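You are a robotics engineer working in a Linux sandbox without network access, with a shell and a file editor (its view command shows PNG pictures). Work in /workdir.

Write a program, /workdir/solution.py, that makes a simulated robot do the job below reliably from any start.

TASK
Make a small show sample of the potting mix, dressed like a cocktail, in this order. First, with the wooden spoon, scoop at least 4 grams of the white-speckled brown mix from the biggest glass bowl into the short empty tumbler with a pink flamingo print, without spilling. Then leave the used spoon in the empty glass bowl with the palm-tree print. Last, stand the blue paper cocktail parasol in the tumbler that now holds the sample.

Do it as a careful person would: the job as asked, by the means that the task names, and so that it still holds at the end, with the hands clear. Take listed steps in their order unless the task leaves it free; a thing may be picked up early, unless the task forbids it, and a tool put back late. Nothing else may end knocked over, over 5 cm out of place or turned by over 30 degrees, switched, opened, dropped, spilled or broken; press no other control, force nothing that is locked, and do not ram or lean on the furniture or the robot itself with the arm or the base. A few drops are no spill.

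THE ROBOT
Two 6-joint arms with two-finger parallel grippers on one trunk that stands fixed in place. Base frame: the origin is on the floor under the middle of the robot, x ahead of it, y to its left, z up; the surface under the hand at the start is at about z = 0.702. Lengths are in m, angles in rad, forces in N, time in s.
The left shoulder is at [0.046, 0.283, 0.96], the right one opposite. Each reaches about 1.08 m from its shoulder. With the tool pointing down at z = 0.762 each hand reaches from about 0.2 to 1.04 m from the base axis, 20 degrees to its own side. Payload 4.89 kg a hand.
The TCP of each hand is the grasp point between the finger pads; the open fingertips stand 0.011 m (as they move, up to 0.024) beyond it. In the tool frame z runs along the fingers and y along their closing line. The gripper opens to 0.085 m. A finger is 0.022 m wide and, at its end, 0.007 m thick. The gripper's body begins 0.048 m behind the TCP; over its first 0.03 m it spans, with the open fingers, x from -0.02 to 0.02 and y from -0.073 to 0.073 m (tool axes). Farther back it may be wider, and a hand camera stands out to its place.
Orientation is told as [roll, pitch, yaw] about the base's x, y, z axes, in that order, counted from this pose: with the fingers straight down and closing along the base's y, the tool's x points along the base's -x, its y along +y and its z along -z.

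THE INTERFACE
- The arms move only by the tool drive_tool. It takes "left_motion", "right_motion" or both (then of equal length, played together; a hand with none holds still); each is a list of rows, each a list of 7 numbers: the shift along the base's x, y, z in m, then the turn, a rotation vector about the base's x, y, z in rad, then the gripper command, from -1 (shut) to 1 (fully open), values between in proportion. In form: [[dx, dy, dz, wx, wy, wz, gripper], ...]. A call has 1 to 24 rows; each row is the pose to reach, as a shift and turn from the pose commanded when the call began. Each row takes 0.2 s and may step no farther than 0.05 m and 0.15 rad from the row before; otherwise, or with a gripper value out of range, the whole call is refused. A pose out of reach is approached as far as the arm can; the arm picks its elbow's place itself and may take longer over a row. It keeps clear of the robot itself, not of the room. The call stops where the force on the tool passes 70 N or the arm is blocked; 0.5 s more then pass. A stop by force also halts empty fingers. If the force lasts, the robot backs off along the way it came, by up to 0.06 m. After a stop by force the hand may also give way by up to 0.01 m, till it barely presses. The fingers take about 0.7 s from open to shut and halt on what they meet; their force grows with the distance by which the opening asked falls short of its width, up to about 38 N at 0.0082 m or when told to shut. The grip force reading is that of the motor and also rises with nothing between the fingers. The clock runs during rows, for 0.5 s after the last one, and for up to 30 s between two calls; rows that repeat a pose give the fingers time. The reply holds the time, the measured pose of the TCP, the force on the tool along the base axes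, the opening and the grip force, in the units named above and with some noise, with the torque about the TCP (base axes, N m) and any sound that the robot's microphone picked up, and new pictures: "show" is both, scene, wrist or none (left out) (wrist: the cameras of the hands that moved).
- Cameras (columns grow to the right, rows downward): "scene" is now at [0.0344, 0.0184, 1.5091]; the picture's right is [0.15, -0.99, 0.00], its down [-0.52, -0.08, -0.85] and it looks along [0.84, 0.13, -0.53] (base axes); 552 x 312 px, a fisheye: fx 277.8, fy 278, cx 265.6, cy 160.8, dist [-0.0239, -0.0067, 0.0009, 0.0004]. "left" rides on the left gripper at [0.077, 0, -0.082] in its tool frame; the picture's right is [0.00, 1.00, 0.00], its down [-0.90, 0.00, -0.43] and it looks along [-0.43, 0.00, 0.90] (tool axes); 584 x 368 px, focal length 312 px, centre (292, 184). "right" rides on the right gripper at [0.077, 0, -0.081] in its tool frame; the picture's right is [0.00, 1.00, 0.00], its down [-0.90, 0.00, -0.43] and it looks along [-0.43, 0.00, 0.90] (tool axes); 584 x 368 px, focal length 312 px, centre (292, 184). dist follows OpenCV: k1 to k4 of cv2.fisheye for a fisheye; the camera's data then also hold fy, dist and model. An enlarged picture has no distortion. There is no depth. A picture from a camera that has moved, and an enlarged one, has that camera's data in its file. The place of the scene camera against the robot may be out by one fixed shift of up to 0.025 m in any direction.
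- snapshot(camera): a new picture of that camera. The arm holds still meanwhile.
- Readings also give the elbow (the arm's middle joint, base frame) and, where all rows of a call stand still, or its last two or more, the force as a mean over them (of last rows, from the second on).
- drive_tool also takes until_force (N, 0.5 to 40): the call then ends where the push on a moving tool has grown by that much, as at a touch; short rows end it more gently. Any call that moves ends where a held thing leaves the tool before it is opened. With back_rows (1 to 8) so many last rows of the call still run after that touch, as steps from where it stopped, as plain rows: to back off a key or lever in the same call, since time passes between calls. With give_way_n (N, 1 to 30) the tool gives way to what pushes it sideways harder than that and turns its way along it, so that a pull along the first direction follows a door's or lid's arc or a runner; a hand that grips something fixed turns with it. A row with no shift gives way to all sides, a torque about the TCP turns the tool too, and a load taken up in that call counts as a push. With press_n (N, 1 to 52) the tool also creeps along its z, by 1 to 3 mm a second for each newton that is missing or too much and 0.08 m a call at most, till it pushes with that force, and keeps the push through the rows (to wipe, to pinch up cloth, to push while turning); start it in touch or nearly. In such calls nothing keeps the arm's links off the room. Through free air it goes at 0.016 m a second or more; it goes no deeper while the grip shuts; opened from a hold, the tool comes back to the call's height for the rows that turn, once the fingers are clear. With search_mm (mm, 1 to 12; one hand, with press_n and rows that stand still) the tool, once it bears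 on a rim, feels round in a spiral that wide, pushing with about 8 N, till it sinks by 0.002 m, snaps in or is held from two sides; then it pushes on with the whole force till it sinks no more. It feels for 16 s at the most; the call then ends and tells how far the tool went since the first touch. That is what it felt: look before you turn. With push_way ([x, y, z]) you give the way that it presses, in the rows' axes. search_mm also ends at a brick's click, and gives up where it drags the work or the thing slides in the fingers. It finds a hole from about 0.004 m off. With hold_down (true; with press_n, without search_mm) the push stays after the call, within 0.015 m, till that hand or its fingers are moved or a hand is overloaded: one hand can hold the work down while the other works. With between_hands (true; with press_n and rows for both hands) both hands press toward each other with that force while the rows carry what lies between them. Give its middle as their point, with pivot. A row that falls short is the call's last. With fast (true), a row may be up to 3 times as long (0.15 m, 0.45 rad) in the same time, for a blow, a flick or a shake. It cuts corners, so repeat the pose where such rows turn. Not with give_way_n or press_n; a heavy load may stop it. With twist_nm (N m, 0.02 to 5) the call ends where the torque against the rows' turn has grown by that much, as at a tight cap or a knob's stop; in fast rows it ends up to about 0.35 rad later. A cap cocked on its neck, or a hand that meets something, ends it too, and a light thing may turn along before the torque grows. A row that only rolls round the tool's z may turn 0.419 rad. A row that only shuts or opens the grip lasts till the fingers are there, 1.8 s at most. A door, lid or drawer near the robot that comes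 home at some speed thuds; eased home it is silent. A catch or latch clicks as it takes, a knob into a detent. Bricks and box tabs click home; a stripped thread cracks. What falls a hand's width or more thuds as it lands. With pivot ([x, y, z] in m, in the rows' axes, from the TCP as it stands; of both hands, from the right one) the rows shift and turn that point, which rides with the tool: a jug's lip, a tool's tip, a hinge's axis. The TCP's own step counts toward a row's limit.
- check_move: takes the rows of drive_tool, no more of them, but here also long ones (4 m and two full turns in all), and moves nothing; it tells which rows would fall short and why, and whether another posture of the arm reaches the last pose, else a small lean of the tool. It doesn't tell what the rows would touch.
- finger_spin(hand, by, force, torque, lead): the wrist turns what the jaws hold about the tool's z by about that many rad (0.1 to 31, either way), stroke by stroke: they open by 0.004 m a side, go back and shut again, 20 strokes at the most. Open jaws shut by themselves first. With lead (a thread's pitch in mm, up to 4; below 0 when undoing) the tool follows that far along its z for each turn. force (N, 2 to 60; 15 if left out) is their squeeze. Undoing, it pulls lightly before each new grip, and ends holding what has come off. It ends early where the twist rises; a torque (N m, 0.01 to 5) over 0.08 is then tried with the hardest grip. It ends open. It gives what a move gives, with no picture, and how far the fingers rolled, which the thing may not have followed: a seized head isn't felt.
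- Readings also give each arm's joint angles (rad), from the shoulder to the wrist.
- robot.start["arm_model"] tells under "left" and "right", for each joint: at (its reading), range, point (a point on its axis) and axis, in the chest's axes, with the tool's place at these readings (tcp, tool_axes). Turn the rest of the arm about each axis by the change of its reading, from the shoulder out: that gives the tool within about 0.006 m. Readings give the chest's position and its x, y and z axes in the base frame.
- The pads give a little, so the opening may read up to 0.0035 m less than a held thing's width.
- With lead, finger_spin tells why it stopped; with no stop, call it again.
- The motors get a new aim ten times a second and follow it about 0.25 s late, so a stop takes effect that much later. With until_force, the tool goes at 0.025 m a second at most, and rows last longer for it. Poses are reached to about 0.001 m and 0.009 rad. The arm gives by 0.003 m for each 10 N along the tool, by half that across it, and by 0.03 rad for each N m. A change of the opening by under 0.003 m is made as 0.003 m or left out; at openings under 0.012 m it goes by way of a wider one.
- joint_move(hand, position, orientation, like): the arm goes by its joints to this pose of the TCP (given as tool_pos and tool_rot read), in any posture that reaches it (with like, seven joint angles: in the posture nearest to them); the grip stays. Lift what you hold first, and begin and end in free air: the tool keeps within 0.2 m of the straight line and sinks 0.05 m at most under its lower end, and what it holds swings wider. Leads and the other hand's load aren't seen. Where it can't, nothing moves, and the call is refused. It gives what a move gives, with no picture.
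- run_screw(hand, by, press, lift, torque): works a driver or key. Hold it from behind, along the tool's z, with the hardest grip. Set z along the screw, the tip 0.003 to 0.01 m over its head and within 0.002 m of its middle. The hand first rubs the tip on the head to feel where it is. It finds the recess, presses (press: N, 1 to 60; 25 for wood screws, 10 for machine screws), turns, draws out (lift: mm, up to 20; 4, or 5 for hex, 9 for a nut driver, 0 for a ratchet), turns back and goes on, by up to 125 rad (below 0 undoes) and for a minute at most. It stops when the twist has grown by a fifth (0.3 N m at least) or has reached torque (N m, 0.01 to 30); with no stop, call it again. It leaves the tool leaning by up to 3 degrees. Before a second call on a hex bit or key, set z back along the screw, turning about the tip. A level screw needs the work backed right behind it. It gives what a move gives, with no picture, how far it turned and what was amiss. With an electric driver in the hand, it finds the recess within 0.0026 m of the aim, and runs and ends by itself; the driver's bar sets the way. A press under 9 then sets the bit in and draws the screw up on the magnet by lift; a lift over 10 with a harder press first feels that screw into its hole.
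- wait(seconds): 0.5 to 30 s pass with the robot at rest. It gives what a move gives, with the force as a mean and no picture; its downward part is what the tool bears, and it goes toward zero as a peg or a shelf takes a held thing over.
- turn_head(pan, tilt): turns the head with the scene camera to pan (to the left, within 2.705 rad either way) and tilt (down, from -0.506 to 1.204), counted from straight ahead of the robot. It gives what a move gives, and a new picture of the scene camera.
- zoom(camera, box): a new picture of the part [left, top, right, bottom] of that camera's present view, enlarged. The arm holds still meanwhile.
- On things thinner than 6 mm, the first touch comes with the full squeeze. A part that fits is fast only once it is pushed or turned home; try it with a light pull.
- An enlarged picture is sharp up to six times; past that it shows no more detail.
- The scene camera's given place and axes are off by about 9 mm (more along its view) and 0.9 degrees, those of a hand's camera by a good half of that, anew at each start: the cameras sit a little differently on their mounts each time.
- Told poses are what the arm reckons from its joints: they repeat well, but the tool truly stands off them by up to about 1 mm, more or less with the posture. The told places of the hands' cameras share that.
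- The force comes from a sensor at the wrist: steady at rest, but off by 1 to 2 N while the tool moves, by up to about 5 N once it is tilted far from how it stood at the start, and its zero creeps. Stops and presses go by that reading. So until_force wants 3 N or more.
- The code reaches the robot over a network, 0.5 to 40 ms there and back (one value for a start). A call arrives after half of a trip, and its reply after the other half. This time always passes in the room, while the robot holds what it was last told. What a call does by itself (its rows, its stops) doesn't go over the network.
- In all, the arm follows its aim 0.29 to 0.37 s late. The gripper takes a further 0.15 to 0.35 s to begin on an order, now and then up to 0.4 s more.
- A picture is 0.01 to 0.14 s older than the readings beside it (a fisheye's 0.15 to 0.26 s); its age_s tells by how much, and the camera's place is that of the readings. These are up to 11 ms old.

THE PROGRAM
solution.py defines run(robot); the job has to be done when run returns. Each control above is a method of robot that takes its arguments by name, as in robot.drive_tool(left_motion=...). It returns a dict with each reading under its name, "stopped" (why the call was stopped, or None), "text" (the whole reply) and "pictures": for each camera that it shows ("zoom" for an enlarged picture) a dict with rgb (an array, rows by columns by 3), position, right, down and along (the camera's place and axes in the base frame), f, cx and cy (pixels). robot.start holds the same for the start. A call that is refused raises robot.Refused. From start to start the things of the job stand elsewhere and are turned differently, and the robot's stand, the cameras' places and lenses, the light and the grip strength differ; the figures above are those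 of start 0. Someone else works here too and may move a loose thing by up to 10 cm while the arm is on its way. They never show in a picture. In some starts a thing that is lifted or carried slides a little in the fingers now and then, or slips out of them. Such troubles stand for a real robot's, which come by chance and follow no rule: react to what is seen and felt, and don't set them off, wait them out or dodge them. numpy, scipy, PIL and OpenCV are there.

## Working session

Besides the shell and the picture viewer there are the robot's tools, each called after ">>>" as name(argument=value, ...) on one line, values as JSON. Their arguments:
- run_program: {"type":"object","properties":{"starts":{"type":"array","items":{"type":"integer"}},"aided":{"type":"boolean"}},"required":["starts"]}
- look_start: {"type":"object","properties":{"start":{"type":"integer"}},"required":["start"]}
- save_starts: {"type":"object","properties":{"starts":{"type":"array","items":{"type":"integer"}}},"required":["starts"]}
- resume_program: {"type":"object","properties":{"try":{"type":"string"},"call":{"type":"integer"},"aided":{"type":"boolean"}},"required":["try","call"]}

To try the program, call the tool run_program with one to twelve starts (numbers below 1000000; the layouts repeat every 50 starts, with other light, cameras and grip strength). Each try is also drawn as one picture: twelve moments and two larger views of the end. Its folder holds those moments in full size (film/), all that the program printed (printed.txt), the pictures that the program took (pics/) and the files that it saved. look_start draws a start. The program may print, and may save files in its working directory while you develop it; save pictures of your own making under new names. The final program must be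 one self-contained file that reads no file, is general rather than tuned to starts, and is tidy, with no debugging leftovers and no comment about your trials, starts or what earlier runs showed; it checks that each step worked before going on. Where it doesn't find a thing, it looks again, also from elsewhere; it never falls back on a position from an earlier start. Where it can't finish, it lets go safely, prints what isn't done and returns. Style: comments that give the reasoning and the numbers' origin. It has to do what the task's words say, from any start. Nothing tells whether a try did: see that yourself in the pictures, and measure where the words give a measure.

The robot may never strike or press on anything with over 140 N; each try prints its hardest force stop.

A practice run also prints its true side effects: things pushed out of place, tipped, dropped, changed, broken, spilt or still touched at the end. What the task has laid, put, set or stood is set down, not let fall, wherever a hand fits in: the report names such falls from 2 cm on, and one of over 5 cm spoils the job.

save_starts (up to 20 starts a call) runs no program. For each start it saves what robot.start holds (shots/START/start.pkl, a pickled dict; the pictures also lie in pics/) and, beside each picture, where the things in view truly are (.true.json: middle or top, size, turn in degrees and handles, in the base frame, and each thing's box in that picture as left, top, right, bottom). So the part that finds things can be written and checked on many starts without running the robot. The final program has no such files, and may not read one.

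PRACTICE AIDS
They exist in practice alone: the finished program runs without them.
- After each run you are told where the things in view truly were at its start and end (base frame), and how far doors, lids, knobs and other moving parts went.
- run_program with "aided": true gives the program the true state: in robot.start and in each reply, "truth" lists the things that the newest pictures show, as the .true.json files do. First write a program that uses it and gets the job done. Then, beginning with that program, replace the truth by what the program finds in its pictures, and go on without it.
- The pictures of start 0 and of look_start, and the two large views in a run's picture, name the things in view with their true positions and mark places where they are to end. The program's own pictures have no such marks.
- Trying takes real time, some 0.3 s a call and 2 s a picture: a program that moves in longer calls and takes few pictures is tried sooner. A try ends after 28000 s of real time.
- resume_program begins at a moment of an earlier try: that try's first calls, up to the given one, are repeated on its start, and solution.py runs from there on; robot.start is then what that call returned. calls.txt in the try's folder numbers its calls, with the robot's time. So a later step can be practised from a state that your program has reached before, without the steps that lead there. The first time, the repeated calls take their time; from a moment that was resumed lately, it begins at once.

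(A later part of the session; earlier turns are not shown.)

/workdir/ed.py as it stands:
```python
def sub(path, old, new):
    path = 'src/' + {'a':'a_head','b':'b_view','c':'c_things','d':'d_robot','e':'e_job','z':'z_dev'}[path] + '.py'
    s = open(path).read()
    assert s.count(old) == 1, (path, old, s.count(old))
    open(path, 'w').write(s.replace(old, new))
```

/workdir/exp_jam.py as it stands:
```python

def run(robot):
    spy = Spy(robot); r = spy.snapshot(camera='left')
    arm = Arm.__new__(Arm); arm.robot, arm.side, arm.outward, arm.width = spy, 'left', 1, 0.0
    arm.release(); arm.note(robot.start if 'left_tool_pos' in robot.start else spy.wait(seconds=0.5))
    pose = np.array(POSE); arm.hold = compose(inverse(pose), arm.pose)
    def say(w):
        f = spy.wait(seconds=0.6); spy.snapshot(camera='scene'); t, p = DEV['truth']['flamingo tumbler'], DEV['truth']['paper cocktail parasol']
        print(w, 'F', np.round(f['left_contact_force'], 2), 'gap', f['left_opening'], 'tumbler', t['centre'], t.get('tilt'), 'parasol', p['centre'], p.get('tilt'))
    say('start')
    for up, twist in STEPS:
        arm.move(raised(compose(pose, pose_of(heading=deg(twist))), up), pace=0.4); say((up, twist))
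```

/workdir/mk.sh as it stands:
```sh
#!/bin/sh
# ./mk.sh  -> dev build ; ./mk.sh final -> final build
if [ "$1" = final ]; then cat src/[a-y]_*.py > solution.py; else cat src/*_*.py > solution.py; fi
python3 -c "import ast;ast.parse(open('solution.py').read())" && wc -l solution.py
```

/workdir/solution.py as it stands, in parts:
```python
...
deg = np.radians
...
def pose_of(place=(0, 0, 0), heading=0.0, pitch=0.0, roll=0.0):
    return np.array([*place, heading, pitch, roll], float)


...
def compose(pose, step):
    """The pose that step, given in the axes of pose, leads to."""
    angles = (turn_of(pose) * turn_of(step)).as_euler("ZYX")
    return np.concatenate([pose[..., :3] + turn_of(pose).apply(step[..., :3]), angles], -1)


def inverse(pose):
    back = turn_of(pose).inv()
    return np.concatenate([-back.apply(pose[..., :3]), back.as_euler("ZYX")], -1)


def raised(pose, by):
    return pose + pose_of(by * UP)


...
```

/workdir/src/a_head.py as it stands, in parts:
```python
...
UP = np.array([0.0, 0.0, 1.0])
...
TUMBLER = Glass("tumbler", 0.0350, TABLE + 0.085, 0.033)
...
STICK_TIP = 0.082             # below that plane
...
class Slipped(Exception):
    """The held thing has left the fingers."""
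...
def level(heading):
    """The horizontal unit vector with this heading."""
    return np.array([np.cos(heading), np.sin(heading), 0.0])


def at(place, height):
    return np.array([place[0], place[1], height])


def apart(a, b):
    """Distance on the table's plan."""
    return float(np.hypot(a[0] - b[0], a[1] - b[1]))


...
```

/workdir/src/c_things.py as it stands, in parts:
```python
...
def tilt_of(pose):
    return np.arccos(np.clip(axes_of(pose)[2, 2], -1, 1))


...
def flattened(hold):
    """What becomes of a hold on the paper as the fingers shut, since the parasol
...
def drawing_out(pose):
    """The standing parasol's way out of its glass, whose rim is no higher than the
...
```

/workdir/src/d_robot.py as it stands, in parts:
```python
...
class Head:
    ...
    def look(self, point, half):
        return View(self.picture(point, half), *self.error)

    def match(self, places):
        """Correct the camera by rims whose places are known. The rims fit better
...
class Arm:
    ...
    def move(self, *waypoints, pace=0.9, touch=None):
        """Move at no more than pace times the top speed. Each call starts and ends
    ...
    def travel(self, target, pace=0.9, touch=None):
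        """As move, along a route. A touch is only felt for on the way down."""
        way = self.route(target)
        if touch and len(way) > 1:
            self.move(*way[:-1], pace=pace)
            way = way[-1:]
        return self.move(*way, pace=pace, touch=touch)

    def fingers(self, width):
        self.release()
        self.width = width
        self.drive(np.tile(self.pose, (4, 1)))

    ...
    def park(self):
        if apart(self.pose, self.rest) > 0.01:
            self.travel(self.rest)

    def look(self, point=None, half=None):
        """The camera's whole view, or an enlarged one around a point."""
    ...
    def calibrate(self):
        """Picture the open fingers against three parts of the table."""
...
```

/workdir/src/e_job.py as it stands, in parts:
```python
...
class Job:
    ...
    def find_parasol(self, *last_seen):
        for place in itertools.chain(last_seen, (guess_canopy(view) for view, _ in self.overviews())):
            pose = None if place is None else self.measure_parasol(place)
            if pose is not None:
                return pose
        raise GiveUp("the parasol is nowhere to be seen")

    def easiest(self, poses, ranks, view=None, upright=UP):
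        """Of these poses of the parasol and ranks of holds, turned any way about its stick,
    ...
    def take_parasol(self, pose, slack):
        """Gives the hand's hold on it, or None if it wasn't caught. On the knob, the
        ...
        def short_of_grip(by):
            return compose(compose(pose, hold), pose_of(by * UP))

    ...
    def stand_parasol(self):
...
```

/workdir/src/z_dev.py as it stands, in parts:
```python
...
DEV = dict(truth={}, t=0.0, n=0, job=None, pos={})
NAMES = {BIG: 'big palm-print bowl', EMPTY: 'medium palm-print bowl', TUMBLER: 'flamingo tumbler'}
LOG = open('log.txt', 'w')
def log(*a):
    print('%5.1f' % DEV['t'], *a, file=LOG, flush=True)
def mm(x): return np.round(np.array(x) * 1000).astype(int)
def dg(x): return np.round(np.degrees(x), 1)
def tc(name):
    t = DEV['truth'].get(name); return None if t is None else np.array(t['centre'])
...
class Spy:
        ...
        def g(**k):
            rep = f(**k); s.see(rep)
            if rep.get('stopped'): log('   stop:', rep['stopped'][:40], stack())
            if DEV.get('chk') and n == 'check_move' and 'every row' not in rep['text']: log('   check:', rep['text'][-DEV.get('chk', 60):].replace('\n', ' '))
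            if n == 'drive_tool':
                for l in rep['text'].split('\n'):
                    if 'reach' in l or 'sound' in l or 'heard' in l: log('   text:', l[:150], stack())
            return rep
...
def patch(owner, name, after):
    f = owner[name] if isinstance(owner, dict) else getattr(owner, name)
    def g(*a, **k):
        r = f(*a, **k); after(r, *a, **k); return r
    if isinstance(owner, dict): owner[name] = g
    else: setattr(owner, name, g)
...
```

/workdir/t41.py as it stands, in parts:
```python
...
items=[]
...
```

>>> resume_program(try="085_start319", call=331, aided=true)

```text
start 319: the program crashed; ended at 259 s after 4 calls; force stops 0; side effects: parasol is still touched; picture: runs/086_start319/film.png
truly, at the start (base frame, m): wooden spoon middle [0.495, -0.165, 0.71], turned 88.0 degrees; big palm-print bowl middle [0.85, -0.106, 0.758], turned -90.0 degrees; flamingo tumbler middle [0.308, -0.058, 0.745], turned -37.0 degrees; medium palm-print bowl middle [0.625, -0.175, 0.742], turned -85.0 degrees; paper cocktail parasol middle [0.871, 0.119, 0.83], turned -85.0 degrees; small flamingo bowl middle [0.66, 0.195, 0.738], turned -35.0 degrees; palm-print tumbler middle [0.69, 0.335, 0.745], turned 0.0 degrees; plain glass tumbler middle [0.565, 0.325, 0.745], turned -20.0 degrees; potted climbing plant middle [0.74, -0.37, 0.815], turned -90.0 degrees; flamingo stirrer middle [0.888, 0.129, 0.808], turned -89.0 degrees; potted tradescantia middle [0.859, 0.259, 0.863], turned -90.0 degrees; spotted paper straw middle [0.892, 0.115, 0.825], turned -88.0 degrees; small nursery pot middle [0.545, -0.42, 0.744], turned -90.0 degrees; flour scoop middle [0.515, 0.13, 0.723], turned -86.0 degrees; tall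 flamingo glass middle [0.879, 0.12, 0.782], turned -90.0 degrees; small palm-print bowl middle [0.675, 0.025, 0.738], turned -70.0 degrees
truly, at the end (base frame, m): wooden spoon middle [0.55, -0.197, 0.789], turned 15.0 degrees; big palm-print bowl middle [0.85, -0.106, 0.758], turned -90.0 degrees; flamingo tumbler middle [0.308, -0.058, 0.745], turned -37.0 degrees; medium palm-print bowl middle [0.625, -0.175, 0.742], turned -85.0 degrees; paper cocktail parasol middle [0.332, -0.063, 0.785], turned -87.0 degrees; left table drawer middle [0.405, 0.007, 0.597], slid to 0.0 (shut 0.0, open 0.3); flour scoop middle [0.515, 0.13, 0.723], turned -86.0 degrees; small palm-print bowl middle [0.675, 0.025, 0.738], turned -70.0 degrees; small nursery pot middle [0.545, -0.42, 0.744], turned -90.0 degrees; small flamingo bowl middle [0.66, 0.195, 0.738], turned -35.0 degrees
truly, parts that move: left table drawer slides from 0 (shut) to 300 (open) mm: 0 at the start, 0 to 0 on the way, 0 at the end
start F [ 0.2 -0.8  0.8] gap 0.004 tumbler [0.308, -0.058, 0.745] 0 parasol [0.332, -0.063, 0.785] 124
Traceback (most recent call last):
  File "solution.py", line 1603, in run
    arm.move(raised(compose(pose, pose_of(heading=deg(twist))), up), pace=0.4); say((up, twist))
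    ~~~~~~~~^^^^^^^^^^^^^^^^^^^^^^^^^^^^^^^^^^^^^^^^^^^^^^^^^^^^^^^^^^^^^^^^^^
  File "solution.py", line 784, in move
    raise OutOfReach(f"a place is out of the {self.side} arm's reach")
<run_path>.OutOfReach: a place is out of the left arm's reach
```

```bash
cd /workdir && python3 - <<'E'
s=open('exp_jam.py').read()
s=s.replace("arm.hold = compose(inverse(pose), arm.pose)","hold = compose(inverse(pose), arm.pose)").replace("raised(compose(pose, pose_of(heading=deg(twist))), up)","raised(compose(compose(pose, pose_of(heading=deg(twist))), hold), up)")
open('exp_jam.py','w').write(s)
E
./mk.sh && (echo "POSE=[0.307,-0.058,0.767,0.002,0.962,-2.972]; STEPS=[(0,11),(0,22),(0.005,22),(0.01,22),(0.02,22),(0.04,22),(0.07,22)]"; cat exp_jam.py) >> solution.py
```

```text
1590 solution.py
```

>>> resume_program(try="085_start319", call=331, aided=true)

```text
start 319: the program ran to its end; ended at 276 s after 31 calls; force stops 0; side effects: parasol is still touched; picture: runs/087_start319/film.png
truly, at the start (base frame, m): wooden spoon middle [0.495, -0.165, 0.71], turned 88.0 degrees; big palm-print bowl middle [0.85, -0.106, 0.758], turned -90.0 degrees; flamingo tumbler middle [0.308, -0.058, 0.745], turned -37.0 degrees; medium palm-print bowl middle [0.625, -0.175, 0.742], turned -85.0 degrees; paper cocktail parasol middle [0.871, 0.119, 0.83], turned -85.0 degrees; small flamingo bowl middle [0.66, 0.195, 0.738], turned -35.0 degrees; palm-print tumbler middle [0.69, 0.335, 0.745], turned 0.0 degrees; plain glass tumbler middle [0.565, 0.325, 0.745], turned -20.0 degrees; potted climbing plant middle [0.74, -0.37, 0.815], turned -90.0 degrees; flamingo stirrer middle [0.888, 0.129, 0.808], turned -89.0 degrees; potted tradescantia middle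 [0.859, 0.259, 0.863], turned -90.0 degrees; spotted paper straw middle [0.892, 0.115, 0.825], turned -88.0 degrees; small nursery pot middle [0.545, -0.42, 0.744], turned -90.0 degrees; flour scoop middle [0.515, 0.13, 0.723], turned -86.0 degrees; tall flamingo glass middle [0.879, 0.12, 0.782], turned -90.0 degrees; small palm-print bowl middle [0.675, 0.025, 0.738], turned -70.0 degrees
truly, at the end (base frame, m): wooden spoon middle [0.55, -0.197, 0.789], turned 15.0 degrees; big palm-print bowl middle [0.85, -0.106, 0.758], turned -90.0 degrees; flamingo tumbler middle [0.321, -0.077, 0.745], turned -15.0 degrees; medium palm-print bowl middle [0.625, -0.175, 0.742], turned -85.0 degrees; paper cocktail parasol middle [0.332, -0.063, 0.855], turned -89.0 degrees; left table drawer middle [0.405, 0.007, 0.597], slid to 0.0 (shut 0.0, open 0.3); flour scoop middle [0.515, 0.13, 0.723], turned -86.0 degrees; small palm-print bowl middle [0.675, 0.025, 0.738], turned -70.0 degrees; small nursery pot middle [0.545, -0.42, 0.744], turned -90.0 degrees
truly, parts that move: left table drawer slides from 0 (shut) to 300 (open) mm: 0 at the start, 0 to 0 on the way, 0 at the end
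start F [-0.2 -0.4  0.6] gap 0.004 tumbler [0.308, -0.058, 0.745] 0 parasol [0.332, -0.063, 0.785] 124
(0, 11) F [-0.4 -0.7  1. ] gap 0.004 tumbler [0.308, -0.058, 0.745] 1 parasol [0.333, -0.063, 0.785] 124
(0, 22) F [ 0.6 -0.9  3. ] gap 0.004 tumbler [0.308, -0.058, 0.745] 1 parasol [0.332, -0.063, 0.785] 123
(0.005, 22) F [-0.3  0.6 -1.6] gap 0.004 tumbler [0.308, -0.059, 0.749] 1 parasol [0.332, -0.064, 0.789] 123
(0.01, 22) F [ 0.4  0.1 -1.2] gap 0.004 tumbler [0.308, -0.058, 0.756] 1 parasol [0.332, -0.063, 0.796] 123
(0.02, 22) F [ 0.   0.5 -1.8] gap 0.004 tumbler [0.308, -0.058, 0.764] 1 parasol [0.332, -0.063, 0.805] 123
(0.04, 22) F [-0.4 -0.1  0.4] gap 0.004 tumbler [0.321, -0.077, 0.745] 1 parasol [0.332, -0.063, 0.826] 123
(0.07, 22) F [-0.1  0.7  0.4] gap 0.004 tumbler [0.321, -0.077, 0.745] 0 parasol [0.332, -0.063, 0.855] 123
```

```bash
cd /workdir && cat > solution.py <<'E'
def run(robot):
    print(robot.start.get('text','')[:900])
    r=robot.snapshot(camera='scene')
    print([(t['name'],t['centre'],t.get('tilt')) for t in r['truth'] if 'parasol' in t['name']])
E
```

```text
(no output)
```

>>> resume_program(try="085_start319", call=288, aided=true)

```text
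start 319: the program ran to its end; ended at 225 s after 1 calls; force stops 0; side effects: none; picture: runs/088_start319/film.png
truly, at the start (base frame, m): wooden spoon middle [0.495, -0.165, 0.71], turned 88.0 degrees; big palm-print bowl middle [0.85, -0.106, 0.758], turned -90.0 degrees; flamingo tumbler middle [0.308, -0.058, 0.745], turned -37.0 degrees; medium palm-print bowl middle [0.625, -0.175, 0.742], turned -85.0 degrees; paper cocktail parasol middle [0.871, 0.119, 0.83], turned -85.0 degrees; small flamingo bowl middle [0.66, 0.195, 0.738], turned -35.0 degrees; palm-print tumbler middle [0.69, 0.335, 0.745], turned 0.0 degrees; plain glass tumbler middle [0.565, 0.325, 0.745], turned -20.0 degrees; potted climbing plant middle [0.74, -0.37, 0.815], turned -90.0 degrees; flamingo stirrer middle [0.888, 0.129, 0.808], turned -89.0 degrees; potted tradescantia middle [0.859, 0.259, 0.863], turned -90.0 degrees; spotted paper straw middle [0.892, 0.115, 0.825], turned -88.0 degrees; small nursery pot middle [0.545, -0.42, 0.744], turned -90.0 degrees; flour scoop middle [0.515, 0.13, 0.723], turned -86.0 degrees; tall flamingo glass middle [0.879, 0.12, 0.782], turned -90.0 degrees; small palm-print bowl middle [0.675, 0.025, 0.738], turned -70.0 degrees
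truly, at the end (base frame, m): wooden spoon middle [0.55, -0.197, 0.789], turned 15.0 degrees; big palm-print bowl middle [0.85, -0.106, 0.758], turned -90.0 degrees; flamingo tumbler middle [0.308, -0.058, 0.745], turned -37.0 degrees; medium palm-print bowl middle [0.625, -0.175, 0.742], turned -85.0 degrees; paper cocktail parasol middle [0.332, -0.063, 0.785], turned -87.0 degrees; left table drawer middle [0.405, 0.007, 0.597], slid to 0.0 (shut 0.0, open 0.3); flour scoop middle [0.515, 0.13, 0.723], turned -86.0 degrees; small nursery pot middle [0.545, -0.42, 0.744], turned -90.0 degrees
truly, parts that move: left table drawer slides from 0 (shut) to 300 (open) mm: 0 at the start, 0 to 0 on the way, 0 at the end
time_s: 224.8
left_tool_pos: [0.2861, -0.0717, 0.9408]
left_tool_rot: [0.065, -0.126, 0.0]
left_contact_force: [-0.4, -0.7, 0.5]
left_ft_torque: [0.08, -0.03, 0.0]
left_opening: 0.0
left_finger_force: 30.6
left_joint angles: [0.953, 0.209, 0.0, 1.888, 2.117, 1.71, 0.956]
left_elbow: [0.1051, 0.344, 1.376]
right_tool_pos: [0.4001, -0.4499, 1.1196]
right_tool_rot: [-0.006, -0.002, -0.002]
right_contact_force: [0.0, 0.5, -0.2]
right_ft_torque: [-0.07, 0.0, 0.01]
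right_opening: 0.0848
right_finger_force: 0.1
right_joint angles: [-0.489, -0.433, 0.0, 1.963, 1.536, 1.574, -0.487]
right_elbow: [-0.0942, -0.33, 1.3461]
left joints allow a turn about the tool's z of: [4.014, -2.094]
chest position: [0.0001, -0.0001, 0.9601]
chest axes: [[1.0, 0.0, 0.0], [0.0, 1.0, 0.0], [0.0, 0.0, 1.0]]
head pan, tilt: [0.0, 0.852]
stopped in row 16 (left hand): the held thing left the tool; the commanded pose is
[('paper cocktail parasol', [0.332, -0.063, 0.785], 124)]
```

```bash
cd /workdir && ./mk.sh && (echo "POSE=[0.307,-0.058,0.767,0.002,0.962,-2.972]; STEPS=[(0.005,0)]*8+[(0.01,0)]*3+[(0.015,0),(0.02,0),(0.04,0),(0.07,0)]"; cat exp_jam.py) >> solution.py
```

```text
1590 solution.py
```

>>> resume_program(try="085_start319", call=331, aided=true)

```text
start 319: the program ran to its end; ended at 291 s after 63 calls; force stops 0; side effects: parasol is still touched; picture: runs/089_start319/film.png
truly, at the start (base frame, m): wooden spoon middle [0.495, -0.165, 0.71], turned 88.0 degrees; big palm-print bowl middle [0.85, -0.106, 0.758], turned -90.0 degrees; flamingo tumbler middle [0.308, -0.058, 0.745], turned -37.0 degrees; medium palm-print bowl middle [0.625, -0.175, 0.742], turned -85.0 degrees; paper cocktail parasol middle [0.871, 0.119, 0.83], turned -85.0 degrees; small flamingo bowl middle [0.66, 0.195, 0.738], turned -35.0 degrees; palm-print tumbler middle [0.69, 0.335, 0.745], turned 0.0 degrees; plain glass tumbler middle [0.565, 0.325, 0.745], turned -20.0 degrees; potted climbing plant middle [0.74, -0.37, 0.815], turned -90.0 degrees; flamingo stirrer middle [0.888, 0.129, 0.808], turned -89.0 degrees; potted tradescantia middle [0.859, 0.259, 0.863], turned -90.0 degrees; spotted paper straw middle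 [0.892, 0.115, 0.825], turned -88.0 degrees; small nursery pot middle [0.545, -0.42, 0.744], turned -90.0 degrees; flour scoop middle [0.515, 0.13, 0.723], turned -86.0 degrees; tall flamingo glass middle [0.879, 0.12, 0.782], turned -90.0 degrees; small palm-print bowl middle [0.675, 0.025, 0.738], turned -70.0 degrees
truly, at the end (base frame, m): wooden spoon middle [0.55, -0.197, 0.789], turned 15.0 degrees; big palm-print bowl middle [0.85, -0.106, 0.758], turned -90.0 degrees; flamingo tumbler middle [0.311, -0.059, 0.745], turned -39.0 degrees; medium palm-print bowl middle [0.625, -0.175, 0.742], turned -85.0 degrees; paper cocktail parasol middle [0.333, -0.063, 0.854], turned -87.0 degrees; left table drawer middle [0.405, 0.007, 0.597], slid to 0.0 (shut 0.0, open 0.3); flour scoop middle [0.515, 0.13, 0.723], turned -86.0 degrees; small palm-print bowl middle [0.675, 0.025, 0.738], turned -70.0 degrees; small nursery pot middle [0.545, -0.42, 0.744], turned -90.0 degrees; small flamingo bowl middle [0.66, 0.195, 0.738], turned -35.0 degrees
truly, parts that move: left table drawer slides from 0 (shut) to 300 (open) mm: 0 at the start, 0 to 0 on the way, 0 at the end
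start F [ 0.2 -0.8  0.8] gap 0.004 tumbler [0.308, -0.058, 0.745] 0 parasol [0.332, -0.063, 0.785] 124
(0.005, 0) F [-0.2 -0.7 -2.1] gap 0.004 tumbler [0.309, -0.058, 0.749] 1 parasol [0.332, -0.063, 0.789] 124
(0.005, 0) F [-0.9 -0.2 -1.6] gap 0.004 tumbler [0.309, -0.058, 0.749] 2 parasol [0.332, -0.063, 0.79] 124
(0.005, 0) F [ 0.2 -0.2 -0.3] gap 0.004 tumbler [0.31, -0.059, 0.745] 1 parasol [0.333, -0.063, 0.79] 124
(0.005, 0) F [ 0.3 -0.1  1.1] gap 0.004 tumbler [0.31, -0.059, 0.745] 1 parasol [0.333, -0.063, 0.79] 124
(0.005, 0) F [ 0.3 -0.1  1.5] gap 0.004 tumbler [0.31, -0.059, 0.745] 0 parasol [0.333, -0.063, 0.789] 124
(0.005, 0) F [ 0.5 -0.4  0.6] gap 0.004 tumbler [0.31, -0.059, 0.745] 1 parasol [0.332, -0.063, 0.789] 124
(0.005, 0) F [0.1 0.  0.2] gap 0.004 tumbler [0.31, -0.059, 0.745] 1 parasol [0.332, -0.064, 0.789] 124
(0.005, 0) F [0.4 0.  0.2] gap 0.004 tumbler [0.31, -0.059, 0.745] 0 parasol [0.332, -0.064, 0.79] 124
(0.01, 0) F [ 0.   0.  -0.2] gap 0.004 tumbler [0.311, -0.059, 0.745] 0 parasol [0.332, -0.064, 0.795] 124
(0.01, 0) F [-0.7 -0.4 -0.5] gap 0.004 tumbler [0.311, -0.059, 0.745] 0 parasol [0.332, -0.064, 0.795] 124
(0.01, 0) F [-0.3 -1.   0.2] gap 0.004 tumbler [0.311, -0.059, 0.745] 1 parasol [0.332, -0.063, 0.794] 124
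(0.015, 0) F [-1.  -0.2 -0.3] gap 0.004 tumbler [0.311, -0.059, 0.745] 0 parasol [0.332, -0.063, 0.8] 124
(0.02, 0) F [-0.1 -0.3 -0.3] gap 0.004 tumbler [0.311, -0.059, 0.745] 0 parasol [0.332, -0.063, 0.805] 124
(0.04, 0) F [-0.9 -0.4 -0.6] gap 0.004 tumbler [0.311, -0.059, 0.745] 0 parasol [0.332, -0.064, 0.824] 124
(0.07, 0) F [-0.5  0.  -0.5] gap 0.004 tumbler [0.311, -0.059, 0.745] 0 parasol [0.333, -0.063, 0.854] 128
```

```bash
cd /workdir && python3 - <<'E'
from ed import sub
sub('e', """        way = [compose(p, hold) for p in drawing_out(pose)] if stands else [short_of_grip(0.05)]
        hold = hold if flat is None else flat
""", """        if stands:
            way = [compose(p, hold) for p in drawing_out(pose)]
        elif apart(pose, self.places[TUMBLER]) < TUMBLER.radius:
            # Head first in the tumbler, its ribs wedge and bring the glass along. That takes
            # some seconds to slide off, and so is given the time before it can fall far.
            for _ in np.arange(pose[2], TUMBLER.rim, 0.003):
                arm.move(raised(arm.pose, 0.003))
                arm.robot.wait(seconds=4)
            way = [raised(arm.pose, 0.05)]
        else:
            way = [short_of_grip(0.05)]
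        hold = hold if flat is None else flat
""")
E
cat > exp_drop6.py <<'E'

def run(robot):
    spy = Spy(robot); j = Job(spy); arm = j.left
    patch(Job, 'take_parasol', lambda r, s, p, slack: print('miss' if r is None else 'P' if flattened(r) is not None else 'S' if r[2] < 0 else 'L%d' % dg(r[4]) if tilt_of(p) > 0.8 else 'K', end=' '))
    patch(Job, 'lay_parasol', lambda r, s, h: print('laid', end=' '))
    Slipped.__init__ = lambda s: print('LOST', end=' ')
    def state():
        arm.park(); j.head.look(np.array([0.6, 0.05, 0.75]), 0.4); t = DEV['truth']['paper cocktail parasol']; return mm(t['centre'] - at(tc(NAMES[TUMBLER]), 0)), t['tilt']
    try:
        arm.calibrate(); j.right.park()
        j.head.look(np.array([0.6, -0.05, 0.75]), 0.4)
        j.places = {g: at(tc(n), g.rim) for g, n in NAMES.items()}; j.head.match(j.places)
        rng = np.random.default_rng(int(j.places[TUMBLER][0] * 1e5 + robot.start['pictures']['scene']['rgb'].sum() % 1000))
        for k in range(DROPS):
            hold = None
            for _ in range(4):
                with suppress(Slipped):
                    hold = j.take_parasol(j.find_parasol(), 0.002)
                if hold is not None: break
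            side = rng.uniform(-0.2, 0.8); lean = deg(rng.uniform(3, 14))
            tip = at(j.places[TUMBLER], 0.825) + rng.uniform(0.034, 0.038) * level(side)
            pose = compose(pose_of(tip, 0, -lean * np.cos(side), lean * np.sin(side)), pose_of(STICK_TIP * UP))
            with suppress(Slipped):
                _, hold = j.easiest([pose], [[hold]])
                arm.travel(compose(pose, hold))
            arm.fingers(0.03); arm.move(raised(arm.pose, 0.08)); s = state(); log('DROPPED', 0, s); print('dropped', *s, end=' ')
            t0 = DEV['t']; j.bad_grips = []
            j.stand_parasol(); print('ok', state()[1], int(DEV['t'] - t0))
    except Exception: traceback.print_exc(file=LOG); print(traceback.format_exc()[-120:])
E
./mk.sh && (echo DROPS=4; cat exp_drop6.py) >> solution.py
```

```text
1600 solution.py
```

>>> run_program(starts=[319,310,311,312,320,315], aided=true)

```text
start 319: the program ran to its end; ended at 265 s after 2569 calls; force stops 0; side effects: none; picture: runs/090_start319/film.png
truly, at the start (base frame, m): wooden spoon middle [0.495, -0.165, 0.71], turned 88.0 degrees; big palm-print bowl middle [0.85, -0.106, 0.758], turned -90.0 degrees; flamingo tumbler middle [0.308, -0.058, 0.745], turned -37.0 degrees; medium palm-print bowl middle [0.625, -0.175, 0.742], turned -85.0 degrees; paper cocktail parasol middle [0.871, 0.119, 0.83], turned -85.0 degrees; small flamingo bowl middle [0.66, 0.195, 0.738], turned -35.0 degrees; palm-print tumbler middle [0.69, 0.335, 0.745], turned 0.0 degrees; plain glass tumbler middle [0.565, 0.325, 0.745], turned -20.0 degrees; potted climbing plant middle [0.74, -0.37, 0.815], turned -90.0 degrees; flamingo stirrer middle [0.888, 0.129, 0.808], turned -89.0 degrees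; potted tradescantia middle [0.859, 0.259, 0.863], turned -90.0 degrees; spotted paper straw middle [0.892, 0.115, 0.825], turned -88.0 degrees; small nursery pot middle [0.545, -0.42, 0.744], turned -90.0 degrees; flour scoop middle [0.515, 0.13, 0.723], turned -86.0 degrees; tall flamingo glass middle [0.879, 0.12, 0.782], turned -90.0 degrees; small palm-print bowl middle [0.675, 0.025, 0.738], turned -70.0 degrees
truly, at the end (base frame, m): wooden spoon middle [0.495, -0.165, 0.71], turned 88.0 degrees; big palm-print bowl middle [0.85, -0.106, 0.758], turned -90.0 degrees; flamingo tumbler middle [0.308, -0.058, 0.745], turned -37.0 degrees; medium palm-print bowl middle [0.625, -0.175, 0.742], turned -85.0 degrees; paper cocktail parasol middle [0.259, -0.084, 0.748], turned 75.0 degrees; small nursery pot middle [0.545, -0.42, 0.744], turned -90.0 degrees
truly, parts that move: pull-out reading board slides from 0 (shut) to 150 (open) mm: 150 at the start, 150 to 150 on the way, 150 at the end; left table drawer slides from 0 (shut) to 300 (open) mm: 0 at the start, 0 to 0 on the way, 0 at the end
K LOST dropped [364  76 774] 160 S laid L78 ok 10 105
K dropped [-49 -26 748] 155 miss miss miss miss miss miss miss miss miss miss miss miss miss miss n.py", line 953, in tries
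    raise GiveUp(trouble)
<run_path>.GiveUp: the parasol doesn't come to stand in the tumbler

start 310: the program ran to its end; ended at 572 s after 809 calls; force stops 0; side effects: none; picture: runs/090_start310/film.png
truly, at the start (base frame, m): wooden spoon middle [0.495, -0.115, 0.71], turned 88.0 degrees; big palm-print bowl middle [0.85, -0.055, 0.758], turned -90.0 degrees; flamingo tumbler middle [0.402, 0.018, 0.745], turned -31.0 degrees; medium palm-print bowl middle [0.625, -0.125, 0.742], turned -85.0 degrees; paper cocktail parasol middle [0.871, 0.17, 0.83], turned -85.0 degrees; small nursery pot middle [0.545, -0.37, 0.744], turned -90.0 degrees; potted climbing plant middle [0.74, -0.32, 0.815], turned -90.0 degrees; flour scoop middle [0.515, 0.18, 0.723], turned -86.0 degrees; small flamingo bowl middle [0.66, 0.245, 0.738], turned -35.0 degrees; plain glass tumbler middle [0.565, 0.375, 0.745], turned -20.0 degrees; small palm-print bowl middle [0.675, 0.075, 0.738], turned -70.0 degrees; palm-print tumbler middle [0.69, 0.385, 0.745], turned 0.0 degrees; flamingo stirrer middle [0.888, 0.179, 0.808], turned -89.0 degrees
truly, at the end (base frame, m): wooden spoon middle [0.495, -0.115, 0.71], turned 88.0 degrees; big palm-print bowl middle [0.85, -0.055, 0.758], turned -90.0 degrees; flamingo tumbler middle [0.401, 0.017, 0.745], turned -32.0 degrees; medium palm-print bowl middle [0.625, -0.125, 0.742], turned -85.0 degrees; paper cocktail parasol middle [0.378, 0.005, 0.76], turned 131.0 degrees; small nursery pot middle [0.545, -0.37, 0.744], turned -90.0 degrees; plain glass tumbler middle [0.565, 0.375, 0.745], turned -20.0 degrees; kitchen scale tare button middle [0.499, -0.63, 0.721], slid to -0.0 (shut 0.0, open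 0.002)
truly, parts that move: kitchen scale tare button slides from 0 (shut) to 2 (open) mm: -0 at the start, -0 to -0 on the way, -0 at the end; pull-out reading board slides from 0 (shut) to 150 (open) mm: 150 at the start, 150 to 150 on the way, 150 at the end; left table drawer slides from 0 (shut) to 300 (open) mm: 0 at the start, 0 to 0 on the way, 0 at the end
K dropped [ 35  -7 755] 4 miss miss miss miss miss miss K ok 8 134
K dropped [ 14   7 811] 149 S laid L78 ok 9 110
K dropped [ 63  44 720] 70 L78 ok 12 61
K dropped [ 15  19 783] 122 S laid L78 ok 10 143

start 311: the program ran to its end; ended at 165 s after 234 calls; force stops 0; side effects: parasol is still touched; picture: runs/090_start311/film.png
truly, at the start (base frame, m): wooden spoon middle [0.495, -0.115, 0.71], turned 88.0 degrees; big palm-print bowl middle [0.85, -0.056, 0.758], turned -90.0 degrees; flamingo tumbler middle [0.284, 0.03, 0.745], turned -90.0 degrees; medium palm-print bowl middle [0.625, -0.125, 0.742], turned -85.0 degrees; paper cocktail parasol middle [0.871, 0.169, 0.83], turned -85.0 degrees; palm-print tumbler middle [0.69, 0.385, 0.745], turned 0.0 degrees; plain glass tumbler middle [0.565, 0.375, 0.745], turned -20.0 degrees; small flamingo bowl middle [0.66, 0.245, 0.738], turned -35.0 degrees; potted tradescantia middle [0.859, 0.309, 0.863], turned -90.0 degrees; flamingo stirrer middle [0.888, 0.179, 0.808], turned -89.0 degrees; potted climbing plant middle [0.74, -0.32, 0.815], turned -90.0 degrees; small nursery pot middle [0.545, -0.37, 0.744], turned -90.0 degrees; spotted paper straw middle [0.892, 0.165, 0.825], turned -88.0 degrees; flour scoop middle [0.515, 0.18, 0.723], turned -86.0 degrees; tall flamingo glass middle [0.879, 0.17,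 0.782], turned -90.0 degrees; small palm-print bowl middle [0.675, 0.075, 0.738], turned -70.0 degrees
truly, at the end (base frame, m): wooden spoon middle [0.495, -0.115, 0.71], turned 88.0 degrees; big palm-print bowl middle [0.85, -0.056, 0.758], turned -90.0 degrees; flamingo tumbler middle [0.284, 0.03, 0.745], turned -90.0 degrees; medium palm-print bowl middle [0.625, -0.125, 0.742], turned -85.0 degrees; paper cocktail parasol middle [0.279, 0.042, 0.757], turned -60.0 degrees; left table drawer middle [0.405, 0.057, 0.597], slid to 0.0 (shut 0.0, open 0.3); flour scoop middle [0.515, 0.18, 0.723], turned -86.0 degrees; small nursery pot middle [0.545, -0.37, 0.744], turned -90.0 degrees; small palm-print bowl middle [0.675, 0.075, 0.738], turned -70.0 degrees; plain glass tumbler middle [0.565, 0.375, 0.745], turned -20.0 degrees; small flamingo bowl middle [0.66, 0.245, 0.738], turned -35.0 degrees; kitchen scale tare button middle [0.499, -0.63, 0.721], slid to -0.0 (shut 0.0, open 0.002)
truly, parts that move: pull-out reading board slides from 0 (shut) to 150 (open) mm: 150 at the start, 150 to 150 on the way, 150 at the end; left table drawer slides from 0 (shut) to 300 (open) mm: 0 at the start, 0 to 0 on the way, 0 at the end; kitchen scale tare button slides from 0 (shut) to 2 (open) mm: -0 at the start, -0 to -0 on the way, -0 at the end
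K dropped [ 20  17 811] 136 S laid LOST L78 LOST OfReach(f"a place is out of the {self.side} arm's reach")
<run_path>.OutOfReach: a place is out of the left arm's reach

start 312: the program ran to its end; ended at 411 s after 618 calls; force stops 0; side effects: none; picture: runs/090_start312/film.png
truly, at the start (base frame, m): wooden spoon middle [0.545, -0.065, 0.71], turned 88.0 degrees; big palm-print bowl middle [0.9, -0.006, 0.758], turned -90.0 degrees; flamingo tumbler middle [0.432, 0.031, 0.745], turned -37.0 degrees; medium palm-print bowl middle [0.675, -0.075, 0.742], turned -85.0 degrees; paper cocktail parasol middle [0.921, 0.219, 0.83], turned -85.0 degrees; potted climbing plant middle [0.79, -0.27, 0.815], turned -90.0 degrees; small nursery pot middle [0.595, -0.32, 0.744], turned -90.0 degrees; flour scoop middle [0.565, 0.23, 0.723], turned -86.0 degrees; small flamingo bowl middle [0.71, 0.295, 0.738], turned -35.0 degrees; small palm-print bowl middle [0.725, 0.125, 0.738], turned -70.0 degrees; plain glass tumbler middle [0.615, 0.425, 0.745], turned -20.0 degrees; kitchen scale middle [0.635, -0.525, 0.711], turned -90.0 degrees; palm-print tumbler middle [0.74, 0.435, 0.745], turned 0.0 degrees; flamingo tumbler middle [0.979, -0.16, 0.745], turned -90.0 degrees; sponge middle [0.825, -0.61, 0.718]; tall flamingo glass middle [0.929, 0.22, 0.782], turned -90.0 degrees
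truly, at the end (base frame, m): wooden spoon middle [0.528, -0.127, 0.71], turned 89.0 degrees; big palm-print bowl middle [0.9, -0.006, 0.758], turned -90.0 degrees; flamingo tumbler middle [0.426, 0.03, 0.745], turned -39.0 degrees; medium palm-print bowl middle [0.675, -0.075, 0.742], turned -85.0 degrees; paper cocktail parasol middle [0.404, 0.013, 0.76], turned 105.0 degrees; plain glass tumbler middle [0.615, 0.425, 0.745], turned -20.0 degrees; small nursery pot middle [0.595, -0.32, 0.744], turned -90.0 degrees; kitchen scale tare button middle [0.549, -0.58, 0.721], slid to -0.0 (shut 0.0, open 0.002)
truly, parts that move: pull-out reading board slides from 0 (shut) to 150 (open) mm: 150 at the start, 150 to 150 on the way, 150 at the end; left table drawer slides from 0 (shut) to 300 (open) mm: 0 at the start, 0 to 0 on the way, 0 at the end; kitchen scale tare button slides from 0 (shut) to 2 (open) mm: -0 at the start, -0 to -0 on the way, -0 at the end
K dropped [ 77 -12 726] 63 L-78 ok 11 57
LOST K dropped [ 59  53 720] 70 L78 ok 11 58
K dropped [ 35  12 755] 5 LOST L-78 ok 11 79
K dropped [ 36   3 755] 4 LOST L-78 ok 11 78

start 320: the program ran to its end; ended at 621 s after 795 calls; force stops 0; side effects: none; picture: runs/090_start320/film.png
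truly, at the start (base frame, m): wooden spoon middle [0.595, -0.165, 0.71], turned 88.0 degrees; big palm-print bowl middle [0.95, -0.106, 0.758], turned -90.0 degrees; flamingo tumbler middle [0.468, -0.083, 0.745], turned 29.0 degrees; medium palm-print bowl middle [0.725, -0.175, 0.742], turned -85.0 degrees; paper cocktail parasol middle [0.971, 0.119, 0.83], turned -85.0 degrees; small nursery pot middle [0.645, -0.42, 0.744], turned -90.0 degrees; potted climbing plant middle [0.84, -0.37, 0.815], turned -90.0 degrees; flour scoop middle [0.615, 0.13, 0.723], turned -86.0 degrees; plain glass tumbler middle [0.665, 0.325, 0.745], turned -20.0 degrees; small flamingo bowl middle [0.76, 0.195, 0.738], turned -35.0 degrees; kitchen scale middle [0.685, -0.625, 0.711], turned -90.0 degrees
truly, at the end (base frame, m): wooden spoon middle [0.595, -0.165, 0.71], turned 89.0 degrees; big palm-print bowl middle [0.95, -0.106, 0.758], turned -90.0 degrees; flamingo tumbler middle [0.445, -0.089, 0.745], turned 25.0 degrees; medium palm-print bowl middle [0.725, -0.175, 0.742], turned -85.0 degrees; paper cocktail parasol middle [0.421, -0.102, 0.76], turned -81.0 degrees
truly, parts that move: pull-out reading board slides from 0 (shut) to 150 (open) mm: 150 at the start, 150 to 150 on the way, 150 at the end; left table drawer slides from 0 (shut) to 300 (open) mm: 0 at the start, 0 to 0 on the way, 0 at the end
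K dropped [ 84  12 725] 64 miss miss miss P laid L78 ok 8 183
K dropped [-88 -55 745] 148 S laid L78 ok 9 99
K dropped [-106   -8  745] 148 S laid L78 ok 9 109
K dropped [-100  -24  745] 148 S laid L78 ok 8 102

start 315: the program ran to its end; ended at 451 s after 613 calls; force stops 0; side effects: none; picture: runs/090_start315/film.png
truly, at the start (base frame, m): wooden spoon middle [0.545, -0.165, 0.71], turned 88.0 degrees; big palm-print bowl middle [0.9, -0.106, 0.758], turned -90.0 degrees; flamingo tumbler middle [0.37, -0.064, 0.745], turned -128.0 degrees; medium palm-print bowl middle [0.675, -0.175, 0.742], turned -85.0 degrees; paper cocktail parasol middle [0.921, 0.119, 0.83], turned -85.0 degrees; flour scoop middle [0.565, 0.13, 0.723], turned -86.0 degrees; small flamingo bowl middle [0.71, 0.195, 0.738], turned -35.0 degrees; small nursery pot middle [0.595, -0.42, 0.744], turned -90.0 degrees; small palm-print bowl middle [0.725, 0.025, 0.738], turned -70.0 degrees; plain glass tumbler middle [0.615, 0.325, 0.745], turned -20.0 degrees; potted climbing plant middle [0.79, -0.37, 0.815], turned -90.0 degrees; palm-print tumbler middle [0.74, 0.335, 0.745], turned 0.0 degrees
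truly, at the end (base frame, m): wooden spoon middle [0.545, -0.165, 0.71], turned 88.0 degrees; big palm-print bowl middle [0.9, -0.106, 0.758], turned -90.0 degrees; flamingo tumbler middle [0.374, -0.064, 0.745], turned -129.0 degrees; medium palm-print bowl middle [0.675, -0.175, 0.742], turned -85.0 degrees; paper cocktail parasol middle [0.35, -0.076, 0.76], turned 0.0 degrees; small nursery pot middle [0.595, -0.42, 0.744], turned -90.0 degrees
truly, parts that move: left table drawer slides from 0 (shut) to 300 (open) mm: 0 at the start, 0 to 0 on the way, 0 at the end
K dropped [ 66  40 720] 70 L78 ok 12 60
K dropped [ 25   0 785] 125 S laid L78 ok 7 132
K dropped [-100  -17  745] 148 S laid L78 ok 7 102
K dropped [  9   2 759] 17 K ok 8 38
```

```bash
cd /workdir && tail -34 runs/090_start311/log.txt | cut -c1-150; grep -n "DROPPED\|easiest\|MOVED" runs/090_start320/log.txt | cut -c1-150 | head -30;  grep -A8 DROPPED runs/090_start319/log.txt | tail -9 | cut -c1-150
```

```text
129.5   canopy 33 1 [359 183 732] 69.6 70 miss 0.1 [0 0 0]
129.5   canopy 33 2 [359 183 731] 69.9 70 miss 0.1 [1 0 1]
131.8   canopy 34 1 [362 207 705] 69.9 70 miss 4.5 [-16   0  33]
135.2   canopy 35 1 [312 319 538] 69.9 70 miss 3.3 [-134   63  191]
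137.6 parasol taken True 0.0032 [ 0  0 -4]
137.6   easiest 1 26 78.0 [46.2 71.4 -9.3]
141.4   track 37 tumbler 0.0 q 0.44 [0 0]
142.6    stop: stopped in row 2 (left hand): the held t stand_parasol>set_parasol>close_in
155.7   canopy 42 2 [272  58 783] 27.1 29 miss 0.3 [ 0 -4  1]
155.7   easiest 1 35 0.0 [ -0.  -13.7 -23.6]
159.4   canopy 43 1 [270  58 786] 27.1 29 miss 0.1 [ 0 -2 -3]
159.4   canopy 43 1 [270  58 786] 27.1 29 miss 0.1 [ 0 -2 -3]
160.5   canopy 44 1 [270  57 785] 27.1 29 miss 0.2 [ 0 -2 -2]
160.5   canopy 44 2 [271  57 785] 29.9 29 miss 0.2 [-1 -1 -1]
161.5    text: left hand out of reach, approached as far as the arm can: row 2 (row 2: the arm would meet the robot's body; short by 0.005 m and 0.0 r
161.5   canopy 45 1 [271  56 784] 29.9 29 miss 0.1 [-1  0  0]
161.5   canopy 45 3 [271  57 785] 29.5 29 miss 0.2 [-1 -1 -1]
165.4   canopy 46 1 [271  57 784] 29.5 31 miss 0.1 [ 1 -1  0]
Traceback (most recent call last):
  File "solution.py", line 1629, in run
    j.stand_parasol(); print('ok', state()[1], int(DEV['t'] - t0))
    ~~~~~~~~~~~~~~~^^
  File "solution.py", line 1481, in stand_parasol
    hold = self.take_parasol(pose, slack=0.001 + 0.0001 * count)
  File "solution.py", line 1560, in g
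    r = f(*a, **k); after(r, *a, **k); return r
  File "solution.py", line 1560, in g
    r = f(*a, **k); after(r, *a, **k); return r
  File "solution.py", line 1422, in take_parasol
    arm.move(*way, carrying(way[-1], hold), pace=0.6)
    ~~~~~~~~^^^^^^^^^^^^^^^^^^^^^^^^^^^^^^^^^^^^^^^^^
  File "solution.py", line 784, in move
    raise OutOfReach(f"a place is out of the {self.side} arm's reach")
<run_path>.OutOfReach: a place is out of the left arm's reach
4: 17.2   easiest 1 35 0.0 [  0.  -32.3   3.6]
11: 27.2    * MOVED flamingo stirrer [-2 -1  0] tilt 16 take_parasol
14: 32.6   easiest 1 35 0.0 [ 0.  -3.4  1.1]
15: 38.2    * MOVED paper cocktail parasol [  48    1 -148] tilt 64 
16: 43.8 DROPPED 0 (array([ 84,  12, 725]), 64)
18: 51.2   easiest 8 26 -78.0 [ 10.3 -14.5   5.5]
25: 75.6   easiest 8 26 -78.0 [  4.3 -16.4 -22.5]
32:101.3   easiest 8 26 -78.0 [ 14.5 -15.1  22.5]
39:128.1   easiest 8 4 0.0 [-79.    5.9  10.6]
44:147.0    * MOVED paper cocktail parasol [-7 -1  4] tilt 72 stand_parasol>take_parasol
46:149.2    * MOVED flamingo tumbler [-23  -6   0] tilt 0 stand_parasol>take_parasol
48:149.2   easiest 1 None
50:149.2   easiest 1 -5 0.0 [-0.  -0.  34.8]
51:162.6    * MOVED paper cocktail parasol [ 2 -1 -4] tilt 70 stand_parasol>lay_parasol
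53:169.4   easiest 8 26 78.0 [-93.    8.8   3.4]
61:191.9   easiest 1 26 78.0 [ 55.9  72.1 -14.8]
63:200.8   easiest 1 26 78.0 [ 59.2  72.4 -16.5]
70:234.1   easiest 1 35 0.0 [-0.  -6.5  8.6]
79:246.7   easiest 1 35 0.0 [  0.  -11.2   8. ]
80:250.0    * MOVED paper cocktail parasol [-107  -70 -128] tilt 148 
81:255.9 DROPPED 0 (array([-88, -55, 745]), 148)
83:262.6   easiest 8 -55 50.0 [-124.5  -23.6   17.3]
92:287.2   easiest 1 None
94:287.2   easiest 1 -55 50.0 [ 5.6 54.8  8.4]
95:304.4    * MOVED paper cocktail parasol [ 3  6 -6] tilt 70 stand_parasol>lay_parasol
97:309.8   easiest 8 26 78.0 [-9.6  8.5  8.2]
105:329.2   easiest 1 26 78.0 [ 49.4  71.6 -11.2]
112:362.4   easiest 1 35 0.0 [-0.  -7.2  9.1]
121:373.7   easiest 1 35 0.0 [ 0.  -7.6 -0. ]
122:376.9    * MOVED paper cocktail parasol [-135   -8 -130] tilt 148 
170.4 DROPPED 0 (array([-49, -26, 748]), 155)
176.5   canopy 48 2 [248 -87 718] 158.5 155 miss 0.3 [0 1 0]
176.5   easiest 8 None
176.5 parasol taken False 0.0852 
183.6   canopy 51 2 [248 -87 718] 158.5 155 miss 0.3 [0 0 0]
183.6   easiest 8 None
183.6 parasol taken False 0.0852 
190.1   canopy 54 2 [248 -87 717] 158.7 155 miss 0.3 [-1  0  0]
190.1   easiest 8 None
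```

```bash
cd /workdir && cat exp_rec.py; sed -n 60,80p src/z_dev.py | cut -c1-260; for r in 090_start319:170.4 084_start302:256.9 090_start311:142.6; do grep " ${r#*:} s" runs/${r%:*}/calls.txt | head -3; done; grep -n "easiest 8 None" runs/084_start306/log.txt | head -1; grep -n "stop:" runs/084_start306/log.txt | head -3
```

```text
def run(robot):
    spy = Spy(robot)
    pics = {s: spy.snapshot(camera=s)['pictures'][s] for s in ('left', 'right')}
    spy.start = dict(robot.start, pictures=pics)
    j = Job(spy); arm = j.left
    try:
        arm.park(); arm.calibrate()
        j.head.look(np.array([0.6, -0.05, 0.75]), 0.4)
        j.places = {g: at(tc(n), g.rim) for g, n in NAMES.items()}; j.head.match(j.places)
        j.stand_parasol(); print('ok', DEV['truth']['paper cocktail parasol'])
        for D in DROPS:
            hold = j.take_parasol(j.find_parasol())
            with suppress(Slipped): arm.travel(pose_of(D[:3], *deg(D[3:])))
            arm.fingers(0.03); arm.park(); j.head.look(at(D, 0.75), 0.3); t = DEV['truth']['paper cocktail parasol']; log('DROPPED', t); print('dropped', t['centre'], t['tilt'])
            j.stand_parasol(); print('ok', DEV['truth']['paper cocktail parasol']['tilt'])
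    except Exception: traceback.print_exc(file=LOG); print(traceback.format_exc()[-300:])
patch(Job, 'find_spoon', lambda r, s: log('spoon', r[0].n, mm(s.spoon[:3]), dg(s.spoon[3:5]), 'q %.2f' % spoon_match(r, s.spoon[None], 0.002)[0], *spoon_err(s.spoon)))
patch(Job, 'spoon_lies_still', lambda r, s: log('  still', DEV['n'], r))
patch(Job, 'grip_spoon', lambda r, s, h: log('grip', r, mm(h[[0, 2]]), dg(-h[4]), mm(s.right.hold[[0, 2]]), dg(-s.right.hold[4]), s.right.gap, *(spoon_err(s.right.place) if r else '')))
patch(globals(), 'fit_hold', lambda r, v, hand, h: log('  hold', v.n, mm(r[0][[0, 2]]), dg(-r[0][4]), 'q %.2f' % r[1], *spoon_err(compose(hand, inverse(r[0])))))
patch(globals(), 'fit_canopy', lambda r, vs, p: log('  canopy', vs[-1].n, len(vs), mm(r[0][:3]), dg(tilt_of(r[0])), DEV['truth'].get('paper cocktail parasol', {}).get('tilt'), 'miss %.1f' % (r[1] * 1000), par_err(r[0])))
patch(Job, 'easiest', lambda r, s, p, h, *v: log('  easiest', len(h), *(['None'] if r[1] is None else (mm(r[1][2]), dg(r[1][4]), dg(compose(*r)[3:])))))
patch(Job, 'lay_spoon', lambda r, s, g: log('laid', g.name, dg(s.spoon[4]), *spoon_err(s.spoon)))
patch(Job, 'scoop', lambda r, s, swing: (s.head.look(s.right.place[:3], 0.08), log('scooped', DEV['n'])))
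patch(Job, 'pour', lambda r, s: log('poured'))
patch(Job, 'grains_in_tumbler', lambda r, s: (log('count', DEV['n'], '%.1f' % r), print('count %.1f' % r)))
patch(Job, 'take_parasol', lambda r, s, p, slack: log('parasol taken', r is not None, s.left.gap, '' if r is None else par_err(compose(s.left.pose, inverse(r)))))
patch(Job, 'set_parasol', lambda r, s, h, side: log('parasol set', dg(side), r is not None and par_err(r)))
_init = Job.__init__
def _job_init(s, robot): _init(s, robot); DEV['job'] = s
Job.__init__ = _job_init
_run = run
def run(robot):
    t0 = time.time()
    try: _run(Spy(robot))
    except Exception: traceback.print_exc(file=LOG); print(traceback.format_exc()[-600:])
    log('end; real %.0f s' % (time.time() - t0))
236 170.4 s drive_tool
237 170.4 s zoom
238 170.4 s zoom
328 256.9 s drive_tool
194 142.6 s drive_tool
195 142.6 s check_move
196 142.6 s check_move
38: 94.8   easiest 8 None
26: 65.9    stop: stopped in row 7 (left hand): the held t stand_parasol>take_parasol
35: 90.6    stop: stopped in row 9 (left hand): the held t stand_parasol>take_parasol
48:130.2    stop: stopped in row 5 (left hand): the force  stand_parasol>take_parasol>close_in
```

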